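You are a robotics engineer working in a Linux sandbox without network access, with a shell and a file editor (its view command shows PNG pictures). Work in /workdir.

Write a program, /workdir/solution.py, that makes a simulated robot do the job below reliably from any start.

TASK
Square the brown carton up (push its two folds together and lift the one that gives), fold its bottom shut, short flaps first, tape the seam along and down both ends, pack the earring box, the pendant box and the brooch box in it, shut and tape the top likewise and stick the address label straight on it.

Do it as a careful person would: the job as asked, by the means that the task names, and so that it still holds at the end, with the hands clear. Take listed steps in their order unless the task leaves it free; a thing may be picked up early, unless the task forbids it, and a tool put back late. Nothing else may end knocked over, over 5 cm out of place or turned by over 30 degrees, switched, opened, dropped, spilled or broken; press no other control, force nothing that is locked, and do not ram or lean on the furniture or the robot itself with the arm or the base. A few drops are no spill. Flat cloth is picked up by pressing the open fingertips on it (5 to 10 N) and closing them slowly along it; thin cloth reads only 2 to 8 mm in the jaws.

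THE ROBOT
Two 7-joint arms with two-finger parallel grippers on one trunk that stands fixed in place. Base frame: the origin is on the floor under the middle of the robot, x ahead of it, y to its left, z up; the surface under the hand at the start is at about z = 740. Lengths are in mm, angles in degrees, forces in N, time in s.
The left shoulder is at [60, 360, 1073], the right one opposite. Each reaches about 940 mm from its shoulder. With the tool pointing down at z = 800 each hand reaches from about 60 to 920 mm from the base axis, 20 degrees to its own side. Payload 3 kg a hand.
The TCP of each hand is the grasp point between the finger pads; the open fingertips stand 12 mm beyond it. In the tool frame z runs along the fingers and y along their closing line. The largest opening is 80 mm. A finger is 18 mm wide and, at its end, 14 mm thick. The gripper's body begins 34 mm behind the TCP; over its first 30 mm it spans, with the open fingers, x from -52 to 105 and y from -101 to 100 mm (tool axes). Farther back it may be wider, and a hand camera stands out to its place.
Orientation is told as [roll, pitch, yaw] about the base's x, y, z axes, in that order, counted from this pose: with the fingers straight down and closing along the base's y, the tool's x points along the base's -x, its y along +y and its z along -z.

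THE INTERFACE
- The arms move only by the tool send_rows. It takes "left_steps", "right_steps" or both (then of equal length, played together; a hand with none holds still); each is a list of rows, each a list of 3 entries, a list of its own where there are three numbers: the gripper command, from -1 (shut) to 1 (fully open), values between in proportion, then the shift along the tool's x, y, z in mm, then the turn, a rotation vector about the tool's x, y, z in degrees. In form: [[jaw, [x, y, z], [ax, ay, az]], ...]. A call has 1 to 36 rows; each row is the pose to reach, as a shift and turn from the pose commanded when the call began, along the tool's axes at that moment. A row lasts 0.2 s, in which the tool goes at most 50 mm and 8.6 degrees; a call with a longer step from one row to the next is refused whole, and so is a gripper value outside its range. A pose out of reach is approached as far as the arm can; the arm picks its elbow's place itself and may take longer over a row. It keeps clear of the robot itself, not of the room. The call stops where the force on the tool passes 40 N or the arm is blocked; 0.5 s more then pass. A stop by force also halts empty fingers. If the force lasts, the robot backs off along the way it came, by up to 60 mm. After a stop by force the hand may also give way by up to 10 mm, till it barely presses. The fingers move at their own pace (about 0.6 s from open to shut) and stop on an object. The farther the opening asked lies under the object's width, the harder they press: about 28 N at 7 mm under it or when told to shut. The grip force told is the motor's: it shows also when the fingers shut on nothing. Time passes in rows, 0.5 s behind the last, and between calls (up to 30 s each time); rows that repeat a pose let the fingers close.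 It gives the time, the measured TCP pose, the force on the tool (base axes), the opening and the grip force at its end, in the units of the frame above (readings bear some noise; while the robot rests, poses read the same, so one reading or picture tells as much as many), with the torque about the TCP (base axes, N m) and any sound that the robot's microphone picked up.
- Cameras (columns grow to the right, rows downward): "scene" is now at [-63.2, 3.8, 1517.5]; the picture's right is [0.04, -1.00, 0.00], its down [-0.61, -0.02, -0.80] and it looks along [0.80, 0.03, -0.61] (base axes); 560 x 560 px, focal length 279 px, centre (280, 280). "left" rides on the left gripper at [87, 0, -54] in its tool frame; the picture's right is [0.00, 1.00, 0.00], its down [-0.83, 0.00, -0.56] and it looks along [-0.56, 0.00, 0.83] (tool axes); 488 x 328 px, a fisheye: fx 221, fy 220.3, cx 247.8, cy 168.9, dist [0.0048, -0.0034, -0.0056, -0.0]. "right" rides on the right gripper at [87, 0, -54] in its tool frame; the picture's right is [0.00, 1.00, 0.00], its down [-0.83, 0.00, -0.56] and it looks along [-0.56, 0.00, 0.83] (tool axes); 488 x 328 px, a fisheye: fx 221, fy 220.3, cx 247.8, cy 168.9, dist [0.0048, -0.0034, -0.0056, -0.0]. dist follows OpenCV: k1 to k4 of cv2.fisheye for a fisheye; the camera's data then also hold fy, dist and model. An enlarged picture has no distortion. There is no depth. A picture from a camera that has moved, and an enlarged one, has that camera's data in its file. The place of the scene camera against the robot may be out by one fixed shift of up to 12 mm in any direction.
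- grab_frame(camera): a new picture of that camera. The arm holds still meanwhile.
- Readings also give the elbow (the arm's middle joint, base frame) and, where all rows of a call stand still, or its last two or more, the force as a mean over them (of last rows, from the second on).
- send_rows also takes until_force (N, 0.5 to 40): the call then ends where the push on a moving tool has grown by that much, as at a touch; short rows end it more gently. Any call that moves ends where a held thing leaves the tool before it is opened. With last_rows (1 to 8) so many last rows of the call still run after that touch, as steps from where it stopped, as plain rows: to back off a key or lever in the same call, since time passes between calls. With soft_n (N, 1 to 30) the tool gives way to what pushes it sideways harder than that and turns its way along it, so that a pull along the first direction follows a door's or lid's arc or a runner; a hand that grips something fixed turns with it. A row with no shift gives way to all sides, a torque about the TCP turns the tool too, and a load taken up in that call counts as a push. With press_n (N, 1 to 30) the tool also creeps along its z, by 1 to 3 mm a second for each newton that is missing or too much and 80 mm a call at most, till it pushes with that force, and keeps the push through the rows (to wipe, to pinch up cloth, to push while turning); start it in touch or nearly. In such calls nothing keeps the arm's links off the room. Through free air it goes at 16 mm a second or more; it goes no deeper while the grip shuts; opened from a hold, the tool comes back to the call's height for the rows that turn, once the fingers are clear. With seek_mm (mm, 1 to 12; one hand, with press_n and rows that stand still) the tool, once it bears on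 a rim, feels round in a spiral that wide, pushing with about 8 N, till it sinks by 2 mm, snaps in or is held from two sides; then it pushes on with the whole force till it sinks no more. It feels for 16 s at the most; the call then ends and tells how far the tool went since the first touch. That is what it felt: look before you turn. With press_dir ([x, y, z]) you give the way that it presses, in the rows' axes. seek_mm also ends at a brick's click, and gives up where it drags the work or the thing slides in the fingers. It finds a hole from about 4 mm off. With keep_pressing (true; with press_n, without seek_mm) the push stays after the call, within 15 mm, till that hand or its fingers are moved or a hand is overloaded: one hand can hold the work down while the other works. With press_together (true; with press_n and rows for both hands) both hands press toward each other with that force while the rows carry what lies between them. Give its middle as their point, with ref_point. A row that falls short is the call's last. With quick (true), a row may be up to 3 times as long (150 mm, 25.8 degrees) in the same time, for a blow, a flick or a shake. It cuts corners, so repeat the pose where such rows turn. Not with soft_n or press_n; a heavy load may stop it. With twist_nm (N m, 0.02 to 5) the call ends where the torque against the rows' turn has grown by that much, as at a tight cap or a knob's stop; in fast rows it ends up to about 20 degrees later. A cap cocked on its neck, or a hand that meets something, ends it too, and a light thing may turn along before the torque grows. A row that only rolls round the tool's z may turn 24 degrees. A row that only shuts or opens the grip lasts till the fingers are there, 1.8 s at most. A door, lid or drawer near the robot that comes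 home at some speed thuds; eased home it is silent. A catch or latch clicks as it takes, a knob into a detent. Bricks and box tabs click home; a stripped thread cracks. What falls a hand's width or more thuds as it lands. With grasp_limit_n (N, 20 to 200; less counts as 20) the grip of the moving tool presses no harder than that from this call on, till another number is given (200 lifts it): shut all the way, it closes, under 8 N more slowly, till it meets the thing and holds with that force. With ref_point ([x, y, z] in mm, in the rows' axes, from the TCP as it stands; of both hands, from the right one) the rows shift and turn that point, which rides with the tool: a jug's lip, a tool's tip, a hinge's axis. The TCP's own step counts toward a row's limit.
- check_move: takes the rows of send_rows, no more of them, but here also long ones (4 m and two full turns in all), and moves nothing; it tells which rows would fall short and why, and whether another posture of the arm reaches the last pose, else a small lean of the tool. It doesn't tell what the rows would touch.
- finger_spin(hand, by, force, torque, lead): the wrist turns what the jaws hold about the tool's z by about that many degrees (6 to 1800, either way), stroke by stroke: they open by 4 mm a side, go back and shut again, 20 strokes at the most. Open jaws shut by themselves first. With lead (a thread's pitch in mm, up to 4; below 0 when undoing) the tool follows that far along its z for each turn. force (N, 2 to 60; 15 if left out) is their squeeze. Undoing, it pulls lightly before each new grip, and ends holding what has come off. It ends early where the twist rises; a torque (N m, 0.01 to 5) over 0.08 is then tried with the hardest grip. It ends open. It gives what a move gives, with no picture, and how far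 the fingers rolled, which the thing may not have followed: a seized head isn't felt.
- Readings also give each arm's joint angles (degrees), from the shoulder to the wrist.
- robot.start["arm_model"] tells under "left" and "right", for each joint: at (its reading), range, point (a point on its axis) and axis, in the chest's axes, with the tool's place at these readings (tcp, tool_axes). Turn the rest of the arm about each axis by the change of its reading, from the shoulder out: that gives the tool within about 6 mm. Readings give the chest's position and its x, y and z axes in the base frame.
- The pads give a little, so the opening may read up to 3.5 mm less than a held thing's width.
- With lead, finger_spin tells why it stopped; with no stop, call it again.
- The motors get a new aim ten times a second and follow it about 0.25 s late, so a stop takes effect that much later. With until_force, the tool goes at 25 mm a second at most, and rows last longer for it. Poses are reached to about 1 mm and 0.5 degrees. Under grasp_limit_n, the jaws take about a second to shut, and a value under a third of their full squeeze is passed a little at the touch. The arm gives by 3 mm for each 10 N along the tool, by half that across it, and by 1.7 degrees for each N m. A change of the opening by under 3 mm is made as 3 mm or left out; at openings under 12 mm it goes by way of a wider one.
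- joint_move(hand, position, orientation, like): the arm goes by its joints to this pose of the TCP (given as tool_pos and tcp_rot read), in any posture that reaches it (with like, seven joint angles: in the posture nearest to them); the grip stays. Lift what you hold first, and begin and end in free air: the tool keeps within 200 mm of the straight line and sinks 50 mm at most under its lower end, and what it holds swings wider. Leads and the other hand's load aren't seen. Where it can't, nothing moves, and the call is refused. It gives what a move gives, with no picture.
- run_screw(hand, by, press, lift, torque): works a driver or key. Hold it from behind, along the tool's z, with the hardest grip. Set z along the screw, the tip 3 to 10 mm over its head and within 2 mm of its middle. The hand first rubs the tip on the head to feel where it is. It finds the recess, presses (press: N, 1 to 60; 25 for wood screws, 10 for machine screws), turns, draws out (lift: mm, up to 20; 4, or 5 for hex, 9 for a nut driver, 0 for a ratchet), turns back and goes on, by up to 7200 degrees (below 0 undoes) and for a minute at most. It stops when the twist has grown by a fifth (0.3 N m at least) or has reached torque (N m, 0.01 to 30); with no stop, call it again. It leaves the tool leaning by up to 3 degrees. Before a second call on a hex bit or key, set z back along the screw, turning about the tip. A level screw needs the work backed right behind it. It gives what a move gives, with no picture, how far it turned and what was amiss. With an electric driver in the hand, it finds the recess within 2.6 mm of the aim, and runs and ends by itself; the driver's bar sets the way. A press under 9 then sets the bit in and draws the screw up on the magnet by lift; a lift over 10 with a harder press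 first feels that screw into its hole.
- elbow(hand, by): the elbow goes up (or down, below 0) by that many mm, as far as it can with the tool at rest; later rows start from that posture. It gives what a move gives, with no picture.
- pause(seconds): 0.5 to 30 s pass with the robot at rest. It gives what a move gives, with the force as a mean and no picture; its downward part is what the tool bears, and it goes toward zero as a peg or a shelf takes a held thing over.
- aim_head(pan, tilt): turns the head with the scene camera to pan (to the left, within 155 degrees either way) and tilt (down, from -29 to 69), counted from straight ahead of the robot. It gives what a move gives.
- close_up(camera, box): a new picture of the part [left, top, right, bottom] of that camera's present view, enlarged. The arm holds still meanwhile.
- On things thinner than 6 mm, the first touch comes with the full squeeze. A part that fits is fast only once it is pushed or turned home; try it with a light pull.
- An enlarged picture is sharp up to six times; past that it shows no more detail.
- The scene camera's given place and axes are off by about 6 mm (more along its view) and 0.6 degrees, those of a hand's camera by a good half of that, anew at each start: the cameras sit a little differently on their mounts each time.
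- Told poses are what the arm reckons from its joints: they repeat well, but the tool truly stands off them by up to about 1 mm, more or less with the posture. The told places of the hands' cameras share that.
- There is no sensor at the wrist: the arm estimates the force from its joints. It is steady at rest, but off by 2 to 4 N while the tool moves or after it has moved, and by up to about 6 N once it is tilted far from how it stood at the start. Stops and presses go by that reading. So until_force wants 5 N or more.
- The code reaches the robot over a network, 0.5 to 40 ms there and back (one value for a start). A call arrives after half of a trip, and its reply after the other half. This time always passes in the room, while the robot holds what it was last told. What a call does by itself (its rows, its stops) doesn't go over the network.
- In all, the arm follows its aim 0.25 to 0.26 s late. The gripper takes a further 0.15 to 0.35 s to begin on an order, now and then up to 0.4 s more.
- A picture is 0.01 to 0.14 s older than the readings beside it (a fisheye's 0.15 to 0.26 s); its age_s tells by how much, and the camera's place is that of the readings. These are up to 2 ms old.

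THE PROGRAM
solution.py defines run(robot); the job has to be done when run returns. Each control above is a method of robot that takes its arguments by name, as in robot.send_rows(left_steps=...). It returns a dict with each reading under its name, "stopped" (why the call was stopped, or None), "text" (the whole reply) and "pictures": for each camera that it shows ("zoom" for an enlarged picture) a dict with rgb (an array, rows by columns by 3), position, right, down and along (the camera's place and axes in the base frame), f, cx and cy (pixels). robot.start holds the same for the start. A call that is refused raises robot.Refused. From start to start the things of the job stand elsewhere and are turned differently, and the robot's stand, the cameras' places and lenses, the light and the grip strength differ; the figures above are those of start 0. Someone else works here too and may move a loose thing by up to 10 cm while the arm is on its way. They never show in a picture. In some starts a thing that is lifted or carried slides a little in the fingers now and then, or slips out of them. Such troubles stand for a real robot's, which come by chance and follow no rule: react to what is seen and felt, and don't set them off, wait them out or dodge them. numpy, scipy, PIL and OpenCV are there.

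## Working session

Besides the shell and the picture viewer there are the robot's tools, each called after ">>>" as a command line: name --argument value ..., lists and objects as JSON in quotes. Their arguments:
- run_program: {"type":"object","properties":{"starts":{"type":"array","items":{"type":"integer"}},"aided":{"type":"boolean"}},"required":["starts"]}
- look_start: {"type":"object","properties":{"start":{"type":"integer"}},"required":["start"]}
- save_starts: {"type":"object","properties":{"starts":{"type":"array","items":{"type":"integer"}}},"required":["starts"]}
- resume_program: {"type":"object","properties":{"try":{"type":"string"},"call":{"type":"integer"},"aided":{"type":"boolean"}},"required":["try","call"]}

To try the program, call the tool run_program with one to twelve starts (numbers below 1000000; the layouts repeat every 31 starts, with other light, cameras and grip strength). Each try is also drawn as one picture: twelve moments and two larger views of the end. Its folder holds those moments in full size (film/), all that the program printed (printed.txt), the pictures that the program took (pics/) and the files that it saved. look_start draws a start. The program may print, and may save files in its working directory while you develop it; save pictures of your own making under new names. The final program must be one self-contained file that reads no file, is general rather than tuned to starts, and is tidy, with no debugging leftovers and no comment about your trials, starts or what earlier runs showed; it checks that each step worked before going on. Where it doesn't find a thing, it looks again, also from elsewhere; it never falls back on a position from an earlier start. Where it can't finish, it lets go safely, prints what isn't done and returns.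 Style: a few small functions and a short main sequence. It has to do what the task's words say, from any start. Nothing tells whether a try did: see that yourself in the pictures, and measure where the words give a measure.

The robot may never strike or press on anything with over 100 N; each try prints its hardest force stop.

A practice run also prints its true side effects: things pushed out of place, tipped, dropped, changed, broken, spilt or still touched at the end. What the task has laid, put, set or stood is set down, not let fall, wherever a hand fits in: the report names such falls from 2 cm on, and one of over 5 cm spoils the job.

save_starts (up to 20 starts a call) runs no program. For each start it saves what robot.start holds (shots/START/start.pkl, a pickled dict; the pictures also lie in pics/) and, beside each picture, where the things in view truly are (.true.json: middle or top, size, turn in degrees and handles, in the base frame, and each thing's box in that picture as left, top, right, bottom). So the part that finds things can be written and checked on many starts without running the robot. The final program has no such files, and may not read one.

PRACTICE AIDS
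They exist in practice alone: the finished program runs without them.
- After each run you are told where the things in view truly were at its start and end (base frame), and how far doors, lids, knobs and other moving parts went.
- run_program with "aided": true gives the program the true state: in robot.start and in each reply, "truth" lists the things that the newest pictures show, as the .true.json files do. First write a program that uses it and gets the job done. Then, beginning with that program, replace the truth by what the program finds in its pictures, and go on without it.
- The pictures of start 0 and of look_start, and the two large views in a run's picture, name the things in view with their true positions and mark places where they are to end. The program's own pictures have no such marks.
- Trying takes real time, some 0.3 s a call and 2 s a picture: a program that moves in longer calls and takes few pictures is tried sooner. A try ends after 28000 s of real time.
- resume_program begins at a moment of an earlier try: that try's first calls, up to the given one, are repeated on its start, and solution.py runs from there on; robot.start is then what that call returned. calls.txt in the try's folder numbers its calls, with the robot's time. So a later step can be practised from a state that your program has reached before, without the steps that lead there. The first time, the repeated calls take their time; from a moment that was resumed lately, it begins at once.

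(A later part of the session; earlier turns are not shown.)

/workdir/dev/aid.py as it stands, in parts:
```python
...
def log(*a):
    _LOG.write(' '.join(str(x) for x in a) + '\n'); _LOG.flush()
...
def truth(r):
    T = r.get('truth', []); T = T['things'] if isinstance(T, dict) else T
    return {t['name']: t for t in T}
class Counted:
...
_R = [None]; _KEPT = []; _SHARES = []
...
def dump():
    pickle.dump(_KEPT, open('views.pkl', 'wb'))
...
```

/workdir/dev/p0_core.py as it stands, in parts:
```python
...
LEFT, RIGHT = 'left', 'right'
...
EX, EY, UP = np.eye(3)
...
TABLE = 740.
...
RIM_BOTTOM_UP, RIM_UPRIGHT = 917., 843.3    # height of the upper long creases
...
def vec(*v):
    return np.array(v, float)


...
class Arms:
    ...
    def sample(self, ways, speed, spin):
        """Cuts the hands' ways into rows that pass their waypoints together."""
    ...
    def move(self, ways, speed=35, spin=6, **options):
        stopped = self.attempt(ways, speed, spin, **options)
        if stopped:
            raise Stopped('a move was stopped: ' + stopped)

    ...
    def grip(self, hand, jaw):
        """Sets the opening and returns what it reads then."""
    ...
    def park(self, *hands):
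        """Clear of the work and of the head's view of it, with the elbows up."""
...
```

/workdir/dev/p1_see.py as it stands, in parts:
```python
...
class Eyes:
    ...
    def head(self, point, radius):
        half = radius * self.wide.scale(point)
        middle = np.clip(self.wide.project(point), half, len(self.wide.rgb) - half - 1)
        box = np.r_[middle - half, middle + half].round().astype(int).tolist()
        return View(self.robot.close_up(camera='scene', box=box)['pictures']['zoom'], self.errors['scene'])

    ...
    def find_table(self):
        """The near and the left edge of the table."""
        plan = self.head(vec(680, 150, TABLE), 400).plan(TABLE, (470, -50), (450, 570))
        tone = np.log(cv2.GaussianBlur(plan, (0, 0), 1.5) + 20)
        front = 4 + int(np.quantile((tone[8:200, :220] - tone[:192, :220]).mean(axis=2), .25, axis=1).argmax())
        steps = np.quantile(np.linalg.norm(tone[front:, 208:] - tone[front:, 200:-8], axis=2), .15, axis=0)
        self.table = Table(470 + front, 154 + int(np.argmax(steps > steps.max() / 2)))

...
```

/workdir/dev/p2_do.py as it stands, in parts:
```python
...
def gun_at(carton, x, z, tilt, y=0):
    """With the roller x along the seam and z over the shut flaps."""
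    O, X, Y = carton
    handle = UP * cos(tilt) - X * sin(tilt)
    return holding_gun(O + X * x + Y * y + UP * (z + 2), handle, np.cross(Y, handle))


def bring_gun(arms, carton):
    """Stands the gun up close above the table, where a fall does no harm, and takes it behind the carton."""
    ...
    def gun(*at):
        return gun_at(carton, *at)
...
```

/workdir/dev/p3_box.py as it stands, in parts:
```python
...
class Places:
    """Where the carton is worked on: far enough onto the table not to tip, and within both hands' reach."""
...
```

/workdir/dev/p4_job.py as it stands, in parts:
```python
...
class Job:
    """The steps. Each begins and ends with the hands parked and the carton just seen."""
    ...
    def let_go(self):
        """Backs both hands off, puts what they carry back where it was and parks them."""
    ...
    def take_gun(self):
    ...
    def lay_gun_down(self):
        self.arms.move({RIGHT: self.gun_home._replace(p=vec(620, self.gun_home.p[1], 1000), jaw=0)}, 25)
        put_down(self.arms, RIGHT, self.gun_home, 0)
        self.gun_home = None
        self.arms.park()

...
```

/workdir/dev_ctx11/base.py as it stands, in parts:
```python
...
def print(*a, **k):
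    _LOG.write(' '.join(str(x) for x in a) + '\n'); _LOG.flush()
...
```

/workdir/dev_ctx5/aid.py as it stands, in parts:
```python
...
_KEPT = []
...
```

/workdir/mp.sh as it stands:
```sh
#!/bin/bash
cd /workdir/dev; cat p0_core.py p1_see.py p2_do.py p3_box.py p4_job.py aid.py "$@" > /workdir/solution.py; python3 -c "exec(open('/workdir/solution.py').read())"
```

```bash
cd /workdir; cat dev/p3_box.py; cat dev/aid.py
```

```text
# ------------------------------------------------------------------- boxes

CUBE_EDGES = np.array([p for p in product(np.linspace(-1, 1, 7), repeat=3) if np.sort(np.abs(p))[1] == 1])
CARRIES = [Grip(hand, quarter, tilt, 6 - tilt / 8) for hand, tilt, quarter in product(SIDE, (0, 25, 45), range(4))]
PULLS = (0, 10), (2, 10), (0, 42), (1, 35), (3, 35)     # the camera's quarter and the fingers' tilt


def box_shape(name, at):
    return box_form(name)(*at)


def feeder_shape(label):
    return np.vstack([cuboid_shape(size, FEEDER_TOP, *(label.O + label.X * behind)[:2], bearing(label.X))
                      for size, behind in (((122, 120, 75), 26), ((114, 76, 20), 0))])


def region(x0, x1, y0, y1, top=TABLE + 30):
    return cuboid_shape((x1 - x0, y1 - y0, 300), top, (x0 + x1) / 2, (y0 + y1) / 2, 0)


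def gap(one, other):
    """The least distance between two shapes up to 20 mm, below 0 where they overlap."""
    other = other[(distance(other, one[:, 3]).T < np.linalg.norm(one[:, 4], axis=1) + 20).any(axis=1)]
    return min(distance(a, (CUBE_EDGES * b[:, None, 4] @ b[:, :3] + b[:, None, 3]).reshape(-1, 3)).min(initial=20)
               for a, b in ((one, other), (other, one)))


def on_box(name, at, grip, slack=22, up=0):
    """The hand's pose at a box, its fingers slack mm wider than the box."""
    size, camera = BOXES[name], heading(at[2] + 90 * grip.quarter)
    return Pose(vec(*at[:2], TABLE + size[2] + up - grip.depth),
                axes(leaning(camera, grip.tilt), camera), size[1 - grip.quarter % 2] + slack)


def within_reach(hand, pose):
    wrist = pose.p - pose.R[:, 2] * 210 - vec(60, SIDE[hand] * 360, 1073)
    twist = SIDE[hand] * (swing_and_twist(hand, pose.R)[3] - bearing(wrist))
    return np.linalg.norm(wrist) < 785 and -15 < twist < 280


def pulling(name, at, grip, up):
    """Shut fingers that lean away from their shoulder, their tips up mm over the box's lid."""
    away = bearing(at[:2] - (60, SIDE[grip.hand] * 360))
    R = axes(leaning(heading(away), grip.tilt), heading(away + 90 * grip.quarter))
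    lowest = vec(-9, -13.5, -12) * np.sign(R[2].round(2))
    return Pose(vec(*at[:2], TABLE + BOXES[name][2] + up) - heading(away) * 12 - R @ lowest, R, 0)


class Places:
    """Where the carton is worked on: far enough onto the table not to tip, and within both hands' reach."""

    def __init__(self, table, gun):
        x, further = table.front + 100, table.front - 530
        y = max(-180 + .8 * further, gun.O[1] + max(0, -110 * gun.X[1]) + 390)
        self.flat = place(x - 10, y, -90)
        self.across = place(x + 10, y, -90, RIM_BOTTOM_UP)
        self.ahead = partial(place, x, y, -4 - further / 6)
        self.packing = place(x - 38, -98 + 1.4 * further, -90, RIM_UPRIGHT)

    def packing_zone(self):
        x, y, _ = self.packing.O
        return region(0, x + 85, y - 145, y + 115)

    def work_zone(self, flat):
        """What has to be free of boxes: the way of the flat carton, the work places and the left hand's room."""
        x, y, _ = self.flat.O
        ways = [lying_shape(at, flat.O[1] + (y - flat.O[1]) * k, bearing(flat.X) * (1 - k) - 90 * k)
                for at, k in ((flat.O[0], 0), (x, 0), (x, .5))]
        lean = self.ahead().Y[0]
        return np.vstack([*ways, region(0, x + 145, -600, y + 125), region(0, x + 110 + 180 * lean, y, y + 200),
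                          region(0, x + 60, y, y + 250), region(0, self.packing.O[0] + 145, y, self.packing.O[1] + 145)])


class Layout:
    """Plans how to get the boxes out of a zone and to where they can be picked up for packing."""

    def __init__(self, arms, table, feeder, carton, packing, zone, first):
        self.arms, self.table, self.zone, self.first = arms, table, zone, first
        fixed = [feeder, region(table.front + 400, 1200, -600, 600, 1000)]
        self.now = np.vstack([*fixed, carton])
        self.later = np.vstack([*fixed, standing_shape(RIM_UPRIGHT, *packing.O[:2], -90, 0, -46, 0, -46, 0)])

    def possible(self, name, at, grips, obstacles):
        """Those of the grips that the box fits into, that touch nothing else and that the arm can reach."""
        for grip in grips:
            pose, lifted = on_box(name, at, grip), on_box(name, at, grip, up=50)
            if pose.jaw <= 80 and within_reach(grip.hand, pose):
                shapes = [hand_shape(pose), hand_shape(lifted), moved(box_shape(name, at), np.eye(3), UP * 50)]
                if gap(np.vstack(shapes), obstacles) > 6 and self.arms.reaches(grip.hand, [shifted(pose, UP * 100), pose]):
                    yield grip

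    def at_packing(self, name, boxes):
        """What will stand about when it is this box's turn to be packed."""
        order = list(BOXES)
        return np.vstack([self.later] + [box_shape(other, boxes[other]) for other in order[order.index(name) + 1:]
                                         if other in boxes])

    def packing_grips(self, name, boxes):
        grips = [Grip(LEFT, quarter, PACKING_TILT, 4 * (name != next(iter(BOXES)))) for quarter in (0, 2, 1, 3)]
        return self.possible(name, boxes[name], grips, self.at_packing(name, boxes))

    def fault(self, name, boxes):
        """0 for a box that is ready to be packed, 1 if it can be readied in its turn, 2 if not, 3 in the zone.

        3 more if it has to be moved now and no grip can get at it.
        """
        at = boxes[name]
        if gap(box_shape(name, at), self.zone) < 0:
            fault = 3
        elif any(self.packing_grips(name, boxes)):
            return 0
        elif name != self.first and any(self.possible(name, at, CARRIES, self.at_packing(name, boxes))):
            return 1
        else:
            fault = 2
        return fault + 3 * (not any(self.carrying_grips(name, boxes)))

    def faults(self, boxes):
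        return sum(self.fault(name, boxes) for name in boxes)

    def obstacles(self, name, boxes):
        return np.vstack([self.now] + [box_shape(*other) for other in boxes.items() if other[0] != name])

    def spots(self, name, boxes):
        """Free places and turns for a box, those with room about them and far to the left first."""
        front, left = self.table
        taken = np.vstack([self.obstacles(name, boxes), self.zone, region(0, 1200, left, 900), region(0, front, -600, 900)])
        grid = np.array([(x, y, TABLE + 15) for x in range(front + 40, 830, 10) for y in range(left - 40, -60, -10)])
        room = distance(taken, grid).min(axis=1)
        for n in np.argsort(-np.minimum(room, 42) - grid[:, 1] / 20 + grid[:, 0] / 200):
            turned = (vec(*grid[n, :2], yaw) for yaw in (0, 90, 180, 270, 45, 135, 225, 315) if room[n] > 32)
            yield from (at for at in turned if gap(box_shape(name, at), taken) > 10)

    def carrying_grips(self, name, boxes):
        return self.possible(name, boxes[name], CARRIES, self.obstacles(name, boxes))

    def carries(self, boxes, perfect):
        """Each box, grip and new place that lessen the faults, or leave none that the box has a part in."""
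        faults = self.faults(boxes)
        for name in boxes:
            grips = list(self.carrying_grips(name, boxes))
            without = self.faults({other: at for other, at in boxes.items() if other != name})
            for to in self.spots(name, boxes) if grips and without < faults else ():
                for grip in self.possible(name, to, grips, self.obstacles(name, boxes)):
                    if self.faults({**boxes, name: to}) > (without if perfect else faults - 1):
                        break
                    yield Move(carry_box, name, grip, to), [on_box(name, at, grip, up=up)
                                                            for at in (boxes[name], to) for up in (80, 0, 80)]

    def pulls(self, boxes, names, most):
        """Each way to press on one of the named boxes and slide it that leaves at most so many faults, the best first."""
        found = []
        for far, name, way in product((70, 35), names, (150, 180, 120, 210, 90, 240)):
            path, obstacles = boxes[name] + np.linspace(0, far, 5)[:, None] * heading(way), self.obstacles(name, boxes)
            if (path[-1][0] > self.table.front + 50 and path[-1][1] < self.table.left - 50
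                    and gap(np.vstack([box_shape(name, at) for at in path[1:]]), obstacles) > 2):
                faults = self.faults({**boxes, name: path[-1]})
                for (quarter, tilt), hand in product(PULLS if faults <= most else (), SIDE):
                    grip = Grip(hand, quarter, tilt, 0)
                    hands = [pulling(name, at, grip, 0) for at in path]
                    if within_reach(hand, hands[0]) and gap(np.vstack([*map(hand_shape, hands)]), obstacles) > 5:
                        found.append((faults, Move(pull_box, name, grip, path[-1]), [shifted(hands[0], UP * 80), *hands]))
        yield from (pull[1:] for pull in sorted(found, key=lambda pull: pull[0]))

    def next_move(self, boxes):
        """The best move that the arm can make, or None."""
        faults, walled_in = self.faults(boxes), [name for name, at in boxes.items() if self.fault(name, {name: at}) > 3]
        for kind in (self.pulls(boxes, walled_in, faults + 1), self.carries(boxes, True), self.carries(boxes, False),
                     self.pulls(boxes, boxes, faults - 1)) if faults else ():
            for move, way in islice(kind, 25):
                if self.arms.reaches(move.grip.hand, way):
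                    return move
        return None

    def plan(self, boxes):
        """The moves that leave the fewest faults, over all orders of taking the boxes."""
        plans = [(self.faults(boxes), [])]
        for order in permutations(boxes):
            state, moves = {name: boxes[name] for name in order}, []
            while len(moves) < 8 and (move := self.next_move(state)):
                state[move.name] = move.to
                moves.append(move)
            if not self.faults(state):
                return moves
            plans.append((self.faults(state), moves))
        return min(plans, key=lambda plan: (plan[0], len(plan[1])))[1]


def take_box(arms, eyes, name, at, grip):
    """Looks again from just above the box, takes it and lifts it off the table."""
    arms.travel({grip.hand: on_box(name, at, grip, up=60)}, 980)
    at = eyes.box_below(grip.hand, name, at)
    pose = on_box(name, at, grip)
    take(arms, grip.hand, pose, pose.jaw - 24.5, pose.jaw - 23)


def carry_box(arms, eyes, name, at, grip, to):
    take_box(arms, eyes, name, at, grip)
    put_down(arms, grip.hand, on_box(name, to, grip), 870)


def pull_box(arms, eyes, name, at, grip, to):
    """Slides a box that no grip can get at along the table, under the fingertips."""
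    arms.travel({grip.hand: pulling(name, at, grip, 50)}, 980)
    eyes.box_below(grip.hand, name, at)
    arms.move({grip.hand: pulling(name, at, grip, 12)}, 15)
    arms.move({grip.hand: pulling(name, at, grip, -3)}, 3)
    arms.move({grip.hand: [pulling(name, to, grip, -3), pulling(name, to, grip, 40)]}, 8)


def lower_in(arms, carton, name, grip):
    """Stacks the held box in the middle of the carton, clear of the short flaps' sweep. The seam lies across."""
    floor = TABLE + CARD + sum(BOXES[other][2] for other in list(BOXES)[:list(BOXES).index(name)])
    at = vec(*(carton.O - carton.Y * 10)[:2], bearing(-carton.Y) - 90 * grip.quarter)

    def hand(bottom, slack=-2.5):
        return on_box(name, at, grip, slack, bottom - TABLE)
    arms.move({LEFT: arms.route(LEFT, hand(RIM_UPRIGHT + 40), RIM_UPRIGHT + 125)}, 25)
    arms.move({LEFT: hand(floor + 25)}, 10, until_force=12)
    arms.attempt({LEFT: hand(floor + 1.5)}, 4, until_force=10)
    arms.grip(LEFT, hand(floor, 14).jaw)
    arms.move({LEFT: hand(RIM_UPRIGHT + 60, 14)}, 12)


# ------------------------------------------------------------ dev only
import json, pickle, sys, time
_LOG = open('log.txt', 'a')
def log(*a):
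    _LOG.write(' '.join(str(x) for x in a) + '\n'); _LOG.flush()
np.set_printoptions(precision=1, suppress=True, linewidth=200)
_SH = {'bottom': 'b', 'top': 't', 'left': 'L', 'right': 'R', 'front': 'F', 'back': 'B', 'flap': '', 'wall': 'w', 'brown': '', 'carton': ''}
def truth(r):
    T = r.get('truth', []); T = T['things'] if isinstance(T, dict) else T
    return {t['name']: t for t in T}
class Counted:
    def __init__(s, robot): s._r = robot; s.n = 0; s.start = robot.start; s.Refused = robot.Refused; s.last = robot.start; s.heard = ''
    def __getattr__(s, name):
        f = getattr(s._r, name)
        def g(**k):
            r = f(**k); s.n += 1
            if 'truth' in r: s.last = r
            s.heard += ''.join(l.replace('heard:', '') for l in r['text'].split('\n') if 'heard' in l)
            return r
        return g
_R = [None]; _KEPT = []; _SHARES = []
def state(arms):
    T = truth(arms.robot.last)
    a = ' '.join(sorted(''.join(_SH.get(w, w) for w in n.split()) + '=%d' % t['now'] for n, t in T.items() if 'now' in t and abs(t['now']) > 1.5 and not ('bottom' in n and abs(t['now'] - 90) < 1.5) and 'back wall' not in n and 'right wall' not in n))
    c = ['%s:%d,%d,%d/%d/%d' % (n[:3], *t['centre'], t['yaw'], t.get('tilt') or 0) for n, t in T.items() if n in ('brown carton', 'address label', 'red tape gun', *BOXES)]
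    return ' '.join([*[(f"{h[0]}F{arms.force(h).round().astype(int)}w{arms.width(h):.0f}"+(f"g{arms.now[h+'_gripper_force']:.0f}" if arms.holding[h] else '')).replace('  ', ' ').replace('[ ', '[') for h in SIDE], a, *c])
def after(owner, name):
    def deco(post):
        f = getattr(owner, name)
        def g(*a, **k):
            try: r = f(*a, **k)
            except Failed as e:
                post(e, *a, **k); raise
            post(r, *a, **k); return r
        g.__name__ = name; setattr(owner, name, g)
    return deco
@after(Arms, 'attempt')
def _(r, arms, *a, **k):
    fr = sys._getframe(2)
    while fr.f_code.co_name in ('move', 'shift', 'travel', 'g', 'attempt'): fr = fr.f_back
    log('#%d' % arms.robot.n, '%s:%d' % (fr.f_code.co_name, fr.f_lineno - fr.f_code.co_firstlineno), state(arms), 'HEARD' + arms.robot.heard if arms.robot.heard else '', 'STOP ' + r if r else ''); arms.robot.heard = ''
def keep(eyes, camera, view):
    _KEPT.append(dict(n=eyes.robot.n, camera=camera, picture=view.picture, error=view.error.copy(), hand=None if camera == 'scene' else tuple(eyes.arms.measured(camera, eyes.arms.width(camera))), truth=truth(eyes.robot.last), told=[]))
after(Eyes, 'head')(lambda v, eyes, *a: keep(eyes, 'scene', v))
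after(Eyes, 'hand')(lambda v, eyes, hand: keep(eyes, hand, v))
_refine = refine
def refine(*a, **k):
    r = _refine(*a, **k); _SHARES.append('%.2f' % r[1]); return r
def told(what, pose, rim=None):
    if not _KEPT: return
    T = _KEPT[-1]['truth']; err = ''; sh = ','.join(_SHARES); _SHARES.clear()
    if pose is None or isinstance(pose, Exception): return log('   see #%d' % _R[0].n, what, 'NONE', sh, pose)
    _KEPT[-1]['told'].append((what, pose, sh, rim))
    t = T.get(what) or (T.get('brown carton') if what in ('lying', 'standing') else None)
    if t:
        c = vec(*t['centre'][:2]); yaw = t['yaw'] + 90 * (what in ('pendant box', 'address label'))
        if what == 'standing':
            n = heading(t['yaw'] + 90)[:2]; c = c + n * 76.75 * np.sign((pose[:2] - c) @ n)
        err = 'err %s' % np.r_[pose[:2] - c, wrap(pose[2] - yaw, 90 if 'ear' in what else 180)]
    log('   see #%d' % _R[0].n, _KEPT[-1]['camera'][0], what, pose.round().astype(int), sh, err)
def _pl(p, more=()): return np.r_[p.O[:2], bearing(p.X), list(more)]
def _bad(r): return r is None or isinstance(r, Exception)
after(Eyes, 'lying')(lambda r, *a: told('lying', r if _bad(r) else _pl(*r)))
after(Eyes, 'standing')(lambda r, e, g, *a: told('standing', r if _bad(r) else _pl(*r), g.O[2]))
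after(Eyes, 'pale_things')(lambda r, e, v, shapes, *a: [(_SHARES.clear(), told(n, r.get(n))) for n in shapes if n in BOXES])
after(Eyes, 'box_below')(lambda r, e, h, n, g: told(n, r))
after(Eyes, 'label')(lambda r, *a: told('address label', r if _bad(r) else _pl(r)))
after(Eyes, 'label_on')(lambda r, *a: told('address label', r if _bad(r) else _pl(r)))
after(Eyes, 'taped')(lambda r, *a: log('   taped', r))
after(Eyes, 'gun_below')(lambda r, *a: told('red tape gun', r if _bad(r) else np.r_[(r.O + r.X * 26 + r.Y * 15.5)[:2], bearing(r.X)]))
after(Eyes, 'calibrate')(lambda r, e, *a: (log('   calibrated', r, *_SHARES, *[x.round(1).tolist() for x in e.errors.values()]), _SHARES.clear()))
def dump():
    pickle.dump(_KEPT, open('views.pkl', 'wb'))
if 'Job' in globals():
    after(Layout, 'plan')(lambda r, lay, boxes: log('   plan', [lay.fault(n, boxes) for n in boxes], *['%s %s %s%d/%d %s;' % (m.act.__name__[:4], m.name[:3], m.grip.hand[0], m.grip.quarter, m.grip.tilt, m.to.astype(int)) for m in r]))
    after(Job, 'look_round')(lambda r, j: log('   table', j.eyes.table, j.places and j.places.flat.O))
    _let_go = Job.let_go
    def let_go(job):
        log('TROUBLE', sys.exc_info()[1] or sys._getframe(1).f_locals.get('reason'), state(job.arms)); job.eyes.head(vec(680, -100, 800), 450); _let_go(job)
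    Job.let_go = let_go
    _do = Job.do
    def do(job, step):
        log('== #%d' % job.arms.robot.n, getattr(step, '__name__', None) or step.args, 't=%d' % job.arms.now['t'], time.strftime('%H:%M:%S')); return _do(job, step)
    Job.do = do
    _run = run
    def run(robot):
        _R[0] = Counted(robot)
        try: _run(_R[0])
        finally: log('== end', time.strftime('%H:%M:%S')); dump()
```

```bash
cd /workdir; cat dev/p4_job.py; sed -n 120,190p dev/p1_see.py; cat dev/e40.py
```

```text
# --------------------------------------------------------------------- job

def near(carton, goal, mm, degrees):
    return np.linalg.norm(carton.O - goal.O) < mm and abs(wrap(bearing(carton.X) - bearing(goal.X), 180)) < degrees


class Job:
    """The steps. Each begins and ends with the hands parked and the carton just seen."""

    def __init__(self, robot):
        self.arms = Arms(robot)
        self.eyes = Eyes(self.arms)
        self.carton = place(700, -200, -90)     # the middle of the first search
        self.angles = [2]                       # of its walls while it lies, then of its upper flaps
        self.places = None
        self.boxes = dict.fromkeys(BOXES, vec(0, 0, 0))     # those still on the table
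        self.gun_home = None        # where the tape gun is to be put back
        self.gun_drawn = 0          # by how much it was drawn into reach

    def do(self, step):
        """Tries a step until its checks hold."""
        for tries in range(6):
            try:
                if tries:
                    self.let_go()
                    self.look()
                return step()
            except (Stopped, self.arms.robot.Refused) as trouble:
                reason = trouble
        raise Failed(reason)

    def let_go(self):
        """Backs both hands off, puts what they carry back where it was and parks them."""
        arms = self.arms
        for hand in SIDE:
            if hand not in arms.source or arms.now[hand + '_gripper_force'] < 3 or arms.width(hand) < 10:
                arms.grip(hand, arms.width(hand) + 12)
            arms.attempt({hand: shifted(arms.aim[hand], -arms.aim[hand].R[:, 2] * 50)}, 8)
        for hand, pose in list(arms.source.items()):
            put_down(arms, hand, pose, 1000)
        arms.park()

    def look(self, carton=None, angles=None):
        """Parks the hands and finds the carton, which is expected as given or as last seen."""
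        self.arms.park()
        carton = carton or self.carton
        find = self.eyes.lying if carton.O[2] == TABLE else self.eyes.standing
        self.carton, self.angles = find(carton, self.angles if angles is None else angles)

    def look_round(self):
        self.look()
        check(self.eyes.calibrate(self.carton), 'the cameras do not agree')
        self.eyes.find_table()
        self.eyes.label()
        self.places = Places(self.eyes.table, self.eyes.gun())
        self.look()

    def arrange_boxes(self, zone):
        """Moves boxes until none is in the zone and each can be picked up for packing."""
        for _ in range(12):
            for name, at in self.eyes.boxes(self.boxes).items():
                off = at - self.boxes[name]
                if np.hypot(*off[:2]) > 4 or abs(wrap(off[2], 90)) > 5:     # less is noise, which must not change the plan
                    self.boxes[name] = at
            layout = Layout(self.arms, self.eyes.table, self.eyes.feeder, carton_shape(self.carton, self.angles),
                            self.places.packing, zone, next(iter(self.boxes)))
            moves = layout.plan(self.boxes)
            if not moves:
                return layout
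            act, name, grip, to = moves[0]
            act(self.arms, self.eyes, name, self.boxes[name], grip, to)
            self.boxes[name] = to
            self.look()
        raise Stopped('the boxes do not come out of the way')

    def make_room(self):
        self.arrange_boxes(self.places.work_zone(self.carton if self.carton.O[2] == TABLE else self.places.flat))

    def bring_near(self):
        """One hand fetches the flat carton, two set it straight."""
        goal = self.places.flat
        for spots, mm, degrees in (({RIGHT: 75}, 25, 90), ({LEFT: -75, RIGHT: 190}, 8, 3)):
            if not near(self.carton, goal, mm, degrees):
                self.make_room()
                drag_flat(self.arms, self.carton, goal, spots)
                self.look(goal)
            check(near(self.carton, goal, mm + 5, degrees + 1), 'the flat carton does not follow the fingers')

    def open_up(self):
        self.make_room()
        if self.angles[0] < 15:
            raise_fold(self.arms, self.carton)
            self.look()
        check(self.angles[0] > 15, 'the fold does not rise')

    def square_up(self):
        if self.angles[0] < 58:
            break_creases(self.arms, self.carton, self.angles[0])
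            self.look()
        check(self.angles[0] > 58, 'the walls spring back')

    def stand(self):
        self.make_room()
        stand_up(self.arms, self.carton, self.angles[0], self.places.across.O[:2])
        self.look(self.places.across, [0] * 4)

    def shut_short_flaps(self):
        fold_short_flaps(self.arms, self.carton)
        self.look(None, [self.angles[0], 88, self.angles[2], 88])
        check(min(self.angles[1::2]) > 78, 'the short flaps spring back')

    def turn_to(self, goal):
        swivel(self.arms, self.carton, self.angles, goal)
        self.look(goal, [np.mean(self.angles[::2]), np.mean(self.angles[1::2])] * 2)
        check(near(self.carton, goal, 20, 6), 'the carton does not turn')

    def turn_seam_ahead(self):
        self.turn_to(self.places.ahead(self.carton.O[2]))

    def shut_long_flaps(self):
        fold_long_flaps(self.arms, self.carton, max(0, -min(self.angles[::2])))
        self.look(None, [42, 90, 42, 90])
        check(min(self.angles[::2]) > 33, 'the long flaps spring back')

    def take_gun(self):
        gun = self.eyes.gun()
        if not within_reach(RIGHT, on_gun(gun)):
            slide_gun(self.arms, gun, 45)
            self.gun_drawn += 45
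            gun = self.eyes.gun()
        self.gun_home = self.gun_home or on_gun(gun)
        take(self.arms, RIGHT, on_gun(gun), 0, 22, -gun.X * 10)     # one finger ends against the roll and braces the gun

    def lay_gun_down(self):
        self.arms.move({RIGHT: self.gun_home._replace(p=vec(620, self.gun_home.p[1], 1000), jaw=0)}, 25)
        put_down(self.arms, RIGHT, self.gun_home, 0)
        self.gun_home = None
        self.arms.park()

    def tape(self):
        if not self.eyes.taped(self.carton):
            self.take_gun()
            self.carton, self.angles = self.eyes.standing(self.carton, self.angles)
            hold_long_flaps(self.arms, self.carton)
            bring_gun(self.arms, self.carton)
            tape_seam(self.arms, self.carton)
            self.lay_gun_down()
            check(self.eyes.taped(self.carton), 'the tape does not run along the seam and down the end')
        self.look(None, [])

    def put_gun_back(self):
        if self.gun_home:       # it has slipped out of the fingers on its way there
            self.take_gun()
            self.lay_gun_down()
        if self.gun_drawn:
            slide_gun(self.arms, self.eyes.gun(), -self.gun_drawn)
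            self.arms.park()

    def turn_upright(self):
        self.make_room()
        flip(self.arms, self.carton)
        self.look(self.carton._replace(O=vec(*self.carton.O[:2], RIM_UPRIGHT)), [0] * 4)

    def open_wide(self):
        spread_long_flaps(self.arms, self.carton)
        self.look(None, [-46, 0, -46, 0])
        check(max(self.angles[::2]) < -35, 'the long flaps spring back')

    def turn_for_packing(self):
        self.make_room()
        self.turn_to(self.places.packing)

    def pack(self, name):
        if not near(self.carton, self.places.packing, 20, 6):
            self.turn_for_packing()
        grip = next(self.arrange_boxes(self.places.packing_zone()).packing_grips(name, self.boxes), None)
        if not grip:
            self.turn_seam_ahead()
            raise Stopped(f'the {name} cannot be got at')
        take_box(self.arms, self.eyes, name, self.boxes[name], grip)
        self.arms.shift(LEFT, UP * 190, 25)
        self.carton, self.angles = self.eyes.standing(self.carton, self.angles)
        lower_in(self.arms, self.carton, name, grip)
        del self.boxes[name]
        self.look()

    def put_label_on(self):
        if not self.eyes.label_on(self.carton):
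            take_label(self.arms, self.eyes.label())
            lay_label(self.arms, self.carton)
            self.look()
            check(self.eyes.label_on(self.carton), 'the label is not on the carton')

    def press_label(self):
        label = self.eyes.label_on(self.carton)
        check(label, 'the label is not on the carton')
        dab_label(self.arms, label)
        self.look()
        label = self.eyes.label_on(self.carton)
        if not (label and near(label, self.carton, 60, 5)):
            raise Failed('the label does not lie straight on the carton')


def run(robot):
    job = Job(robot)
    shut = [job.shut_short_flaps, job.turn_seam_ahead, job.shut_long_flaps]
    stages = {'square the carton up': [job.look_round, job.bring_near, job.open_up, job.square_up, job.stand],
              'fold the bottom shut': shut,
              'tape the bottom': [job.tape],
              'pack the boxes': [job.turn_upright, job.open_wide, *(partial(job.pack, name) for name in BOXES)],
              'fold the top shut': shut,
              'tape the top': [job.tape],
              'stick the label on': [job.put_label_on, job.press_label],
              'put the tape gun back': [job.put_gun_back]}
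    for n, steps in enumerate(stages.values()):
        try:
            for step in steps:
                job.do(step)
        except (Failed, robot.Refused) as trouble:
            print(f'Stopped because {trouble}. Not done:', ', '.join(list(stages)[n:]))
            with suppress(Failed, robot.Refused):
                job.let_go()
            return
    print('The carton is packed, taped and labelled.')

    def project(self, points, error=None):
        error, pic = self.error if error is None else error, self.picture
        twist = Rotation.from_rotvec(self.mount @ error[3:], degrees=True).as_matrix()
        seen = (points - self.eye - self.mount @ error[:3]) @ twist @ np.c_[pic['right'], pic['down'], pic['along']]
        off = np.hypot(seen[..., 0], seen[..., 1]) + 1e-9
        if pic.get('model') == 'fisheye':
            angle = np.arctan2(off, seen[..., 2])
            radius = angle * np.polyval([*pic['dist'][::-1], 1], np.minimum(angle, 1.4) ** 2)
        else:
            radius = off / np.maximum(seen[..., 2], 1)
        return (seen[..., :2] * (radius / off)[..., None] * [pic['f'], pic.get('fy', pic['f'])]
                + [pic['cx'] - .5, pic['cy'] - .5])

    def read(self, image, pixels):
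        pixels = pixels.astype(np.float32)
        return cv2.remap(image, pixels[..., 0], pixels[..., 1], cv2.INTER_LINEAR)

    def visible(self, blocks, samples):
        """The samples in view, their pixels, their normals, and 1 or -1 where those lead onto or off a lit top."""
        points, ways, one, other = on_blocks(blocks, samples)
        pixels = self.project(points)
        inside = ((pixels > 4) & (pixels < np.subtract(self.rgb.shape[1::-1], 5))).all(axis=1)
        inside &= ~hidden(blocks if self.screen is None else np.vstack([blocks, self.screen]), points, self.eye)
        normals = (self.project(points + ways) - pixels)[:, ::-1] * [1, -1]
        normals /= np.linalg.norm(normals, axis=1, keepdims=True) + 1e-9
        inwards = -other * (one[:, 2:] > .8) - one * (other[:, 2:] > .8)
        lit = np.sign(((self.project(points + inwards) - pixels) * normals).sum(axis=1))
        return samples[inside], pixels[inside], normals[inside], lit[inside]

    def scale(self, point):
        """Pixels to a mm at that point."""
        return self.picture['f'] / np.linalg.norm(point - self.eye)

    def colours(self, points):
        return self.read(self.rgb, self.project(points))

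    def plan(self, z, corner, size):
        """The picture as seen from above on the plane z, a pixel to a mm, rows along x."""
        return self.colours(np.dstack([*np.indices(size), np.zeros(size)]) + vec(*corner, z))

    def edge_strength(self, pixels, normals, lit):
        """From 0 to 1: how clear an edge with each normal is at that row of pixels."""
        dx, dy = (self.read(slope, pixels) for slope in self.slopes)
        nx, ny = normals.T[:, :, None, None]
        across, along = dx * nx + dy * ny, dx * ny - dy * nx
        clear = np.maximum(np.linalg.norm(across, axis=2) - np.linalg.norm(along, axis=2), 0)
        clear *= across.sum(axis=2) * lit[:, None] >= 0
        return clear / (clear + .05)

    def edge_maps(self, blur):
        """Edge strengths for normals 15 degrees apart, widened by blur pixels."""
        if blur not in self.maps:
            pixels = np.dstack(np.indices(self.rgb.shape[:2])[::-1])
            maps = (self.edge_strength(pixels, heading(a)[None, :2], vec(1)) for a in range(0, 360, 15))
            self.maps[blur] = np.array([cv2.GaussianBlur(cv2.dilate(m, np.ones((blur,) * 2)), (0, 0), blur / 3)
                                        for m in maps])
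        return self.maps[blur]

    def search(self, shape, pose, reach, index=2, changes=(0,)):
        """The pose that meets most edges, up to reach mm away and with one of its numbers changed."""
        step = np.clip(reach / 10, 2, 6)
        grid = np.array([(x, y, 0) for x, y in product(np.arange(-reach, reach + 1, step), repeat=2)])
        maps, best = self.edge_maps(int(step * self.scale(vec(*pose[:2], TABLE)) / 2) * 2 + 1), (-np.inf, pose)
        for change in changes:
            tried = pose + np.eye(len(pose))[index] * change
            blocks = shape(*tried)
            samples, _, normals, lit = self.visible(blocks, edge_samples(blocks, 14))
            pixels = self.project(on_blocks(blocks, samples)[0] + grid[:, None]).round().astype(int)
            u, v = np.clip(pixels, 0, np.subtract(self.rgb.shape[1::-1], 1)).transpose(2, 0, 1)
            way = np.round(bearing(normals.T) / 15).astype(int) % 24

def run(robot):
    _R[0] = r = Counted(robot)
    job = Job(r); arms, eyes = job.arms, job.eyes
    rng = np.random.default_rng(int(abs(r.start['right_tool_pos'][0] * 1000)))
    carton = place(630, -180, -4, RIM_BOTTOM_UP); gun_ = partial(gun_at, carton)
    try:
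        arms.park()
        for k in range(3):
            try:
                gun = eyes.gun()
                if not within_reach(RIGHT, on_gun(gun)):
                    slide_gun(arms, gun, 45); gun = eyes.gun()
                home = on_gun(gun); aside = Pose(vec(620, home.p[1], 1000), home.R, 0)
                take(arms, RIGHT, home, 0, 22, -gun.X * 10)
                eyes.hand(RIGHT); _KEPT[-1]['tag'] = 'lifted'
                arms.move({RIGHT: aside}, 25)
                eyes.hand(RIGHT); _KEPT[-1]['tag'] = 'aside'
                way = [gun_(60, 20, 0, -200), gun_(134, 0, -1, -110), gun_(134, -41, -1)]
                if k == 2:
                    path = arms.sample({RIGHT: way}, 25, 6)[RIGHT]; n = rng.integers(len(path) // 4, len(path))
                    arms.move({RIGHT: path[:n]}, 25.1, 6.1); log('DROP', n, len(path), arms.aim[RIGHT].p)
                    arms.grip(RIGHT, 60); arms.park()
                    eyes.head(vec(740, -300, TABLE), 400); _KEPT[-1]['tag'] = 'dropped'
                    print('DROP', n, len(path), truth(r.last).get('red tape gun'))
                    break
                arms.move({RIGHT: way}, 25)
                eyes.hand(RIGHT); _KEPT[-1]['tag'] = 'far'
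                arms.move({RIGHT: [gun_(134, 0, -1, -110), gun_(60, 20, 0, -200), aside]}, 25)
                put_down(arms, RIGHT, home, 0); arms.park()
            except Stopped as e:
                log('TROUBLE', e); job.let_go()
    except Failed as e: print(e)
    finally: dump()
```

```bash
cd /workdir; cat > dev/e41.py <<'EOF'

def run(robot):
    _R[0] = r = Counted(robot)
    job = Job(r); arms, eyes = job.arms, job.eyes
    rng = np.random.default_rng(int(abs(r.start['right_tool_pos'][0] * 1000)))
    try:
        arms.park()
        eyes.find_table(); places = Places(eyes.table, eyes.gun()); arms.park()
        carton = places.ahead(RIM_BOTTOM_UP)
        for k in range(4):
            try:
                job.take_gun()
                if k == 0:
                    eyes.head(carton.O - UP * 40, 230); _KEPT[-1]['tag'] = 'held'
                    bring_gun(arms, carton)
                    arms.move({RIGHT: gun_at(carton, 134, 20, -1)}, 25)
                    arms.move({RIGHT: gun_at(carton, -150, 0, 15, -150)}, 25)
                    job.lay_gun_down()
                else:
                    got = []
                    mv = arms.move; arms.move = lambda ways, *a, **k: got.extend([ways[RIGHT]] if isinstance(ways[RIGHT], Pose) else ways[RIGHT])
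                    bring_gun(arms, carton); arms.move = mv
                    path = arms.sample({RIGHT: got}, 35, 6)[RIGHT]; n = rng.integers(len(path) // 5, len(path))
                    arms.move({RIGHT: path[:n]}, 35.1, 6.1)
                    arms.grip(RIGHT, 60); job.let_go()
                    eyes.head(vec(740, -300, TABLE), 400); _KEPT[-1]['tag'] = 'dropped'
                    t = truth(r.last).get('red tape gun')
                    print('DROP', n, len(path), t and (t['centre'], t['yaw'], t.get('tilt')))
            except Stopped as e:
                log('TROUBLE', e); print('trouble', e); job.let_go()
    except Failed as e: print(e)
    finally: dump()
EOF
./mp.sh e41.py; python3 dev/t26.py runs/061_start94 runs/079_start123 runs/079_start125 2>&1 | tail -20
```

```text
061_start94 13
079_start123 10
079_start125 8
```

```bash
cd /workdir; grep -n STOP runs/079_start119/log.txt runs/079_start152/log.txt | cut -c1-420; for s in 116 119 120 125 129 136 139 147 152; do echo $s; grep -E "TROUBLE" runs/079_start$s/log.txt | cut -c1-200; done
```

```text
runs/079_start119/log.txt:108:#159 break_creases:22 lF[1 2 0]w78 rF[1 -3 0]w37 Lw=81 bro:627,-179,742/-91/0 ear:584,260,755/90/0 pen:664,261,754/-90/0 bro:755,261,756/-90/0 add:828,80,815/-65/0  STOP stopped in row 3 (left hand): the force on the tool passed its limit at 40 N (the readings are from after the stop); the commanded pose is now the measured one
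runs/079_start152/log.txt:380:#406 dab_label:6 lF[2 1 1]w78 rF[-2 0 1]w44 Bt=90 Ft=90 Lt=90 Lw=88 Rt=90 bro:634,-256,792/176/90 ear:637,-171,758/-94/0 pen:637,-171,787/-4/0 bro:636,-172,817/-94/0 add:643,-146,845/-94/0  STOP stopped in row 4 (right hand): the force on the tool passed its limit at 40 N (the readings are from after the stop); the commanded pose is now the measured one
116
TROUBLE the pendant box cannot be got at lF[-2 -2 -1]w78 rF[-1 -2 -1]w80 Ft=-46 bro:670,-213,792/167/90 ear:686,-131,759/77/0 pen:715,263,754/90/0 bro:635,182,756/0/0 add:838,142,815/-83/0
TROUBLE the pendant box cannot be got at lF[1 -1 1]w78 rF[-1 -2 0]w80 Bt=-36 bro:698,-62,793/-13/90 ear:679,-146,759/-105/1 pen:715,263,754/90/0 bro:635,182,756/0/0 add:838,142,815/-83/0
TROUBLE the pendant box cannot be got at lF[-1 0 0]w78 rF[0 -1 -1]w80 Ft=-36 bro:670,-212,792/167/90 ear:685,-132,759/75/0 pen:715,263,754/90/0 bro:635,182,756/0/0 add:838,142,815/-83/0
119
TROUBLE a move was stopped: stopped in row 3 (left hand): the force on the tool passed its limit at 40 N (the readings are from after the stop); the commanded pose is now the measured one lF[1 2 0]w78
120
125
129
136
139
TROUBLE the earring box is no longer where it was lF[0 2 -1]w78 rF[-1 -1 0]w74 Ft=-46 bro:718,-21,792/-92/90 ear:636,312,755/180/0 pen:779,308,754/156/0 bro:698,252,756/180/0 add:895,163,815/-112/0
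TROUBLE a move was stopped: the controller broke the call off; the robot may have moved lF[0 0 -1]w67 rF[0 1 0]w64 Bt=90 Ft=90 Lt=90 Lw=88 Rt=90 bro:673,-207,792/168/90 ear:688,-125,759/77/0 pen:688,-
147
TROUBLE the earring box is no longer where it was lF[1 0 1]w80 rF[-1 0 -1]w0 Lw=2 bro:705,-203,742/-77/0 ear:741,44,755/156/0 pen:696,188,754/-93/0 bro:877,-12,756/0/0 add:838,142,815/-83/0
TROUBLE a move was stopped: stopped in row 2 (left hand): the held thing left the tool; the commanded pose is now the measured one lF[3 -1 4]w42g1 rF[-2 1 -1]w80 Lw=2 bro:705,-203,742/-77/0 ear:633,26
TROUBLE a move was stopped: stopped in row 8 (right hand): the held thing left the tool; the commanded pose is now the measured one lF[-1 0 0]w80 rF[-1 2 -1]w0g17 Ft=42 bro:669,-212,792/168/90 ear:686
152
TROUBLE the long flaps spring back lF[1 1 2]w80 rF[-1 1 1]w80 Bt=35 Ft=38 Lt=88 Rt=87 bro:631,-256,792/176/90 ear:635,-171,759/-94/0 pen:635,-171,788/-5/0 bro:634,-172,818/-94/0 add:828,102,815/-75/0
TROUBLE a move was stopped: stopped in row 4 (right hand): the force on the tool passed its limit at 40 N (the readings are from after the stop); the commanded pose is now the measured one lF[2 1 1]w7
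```

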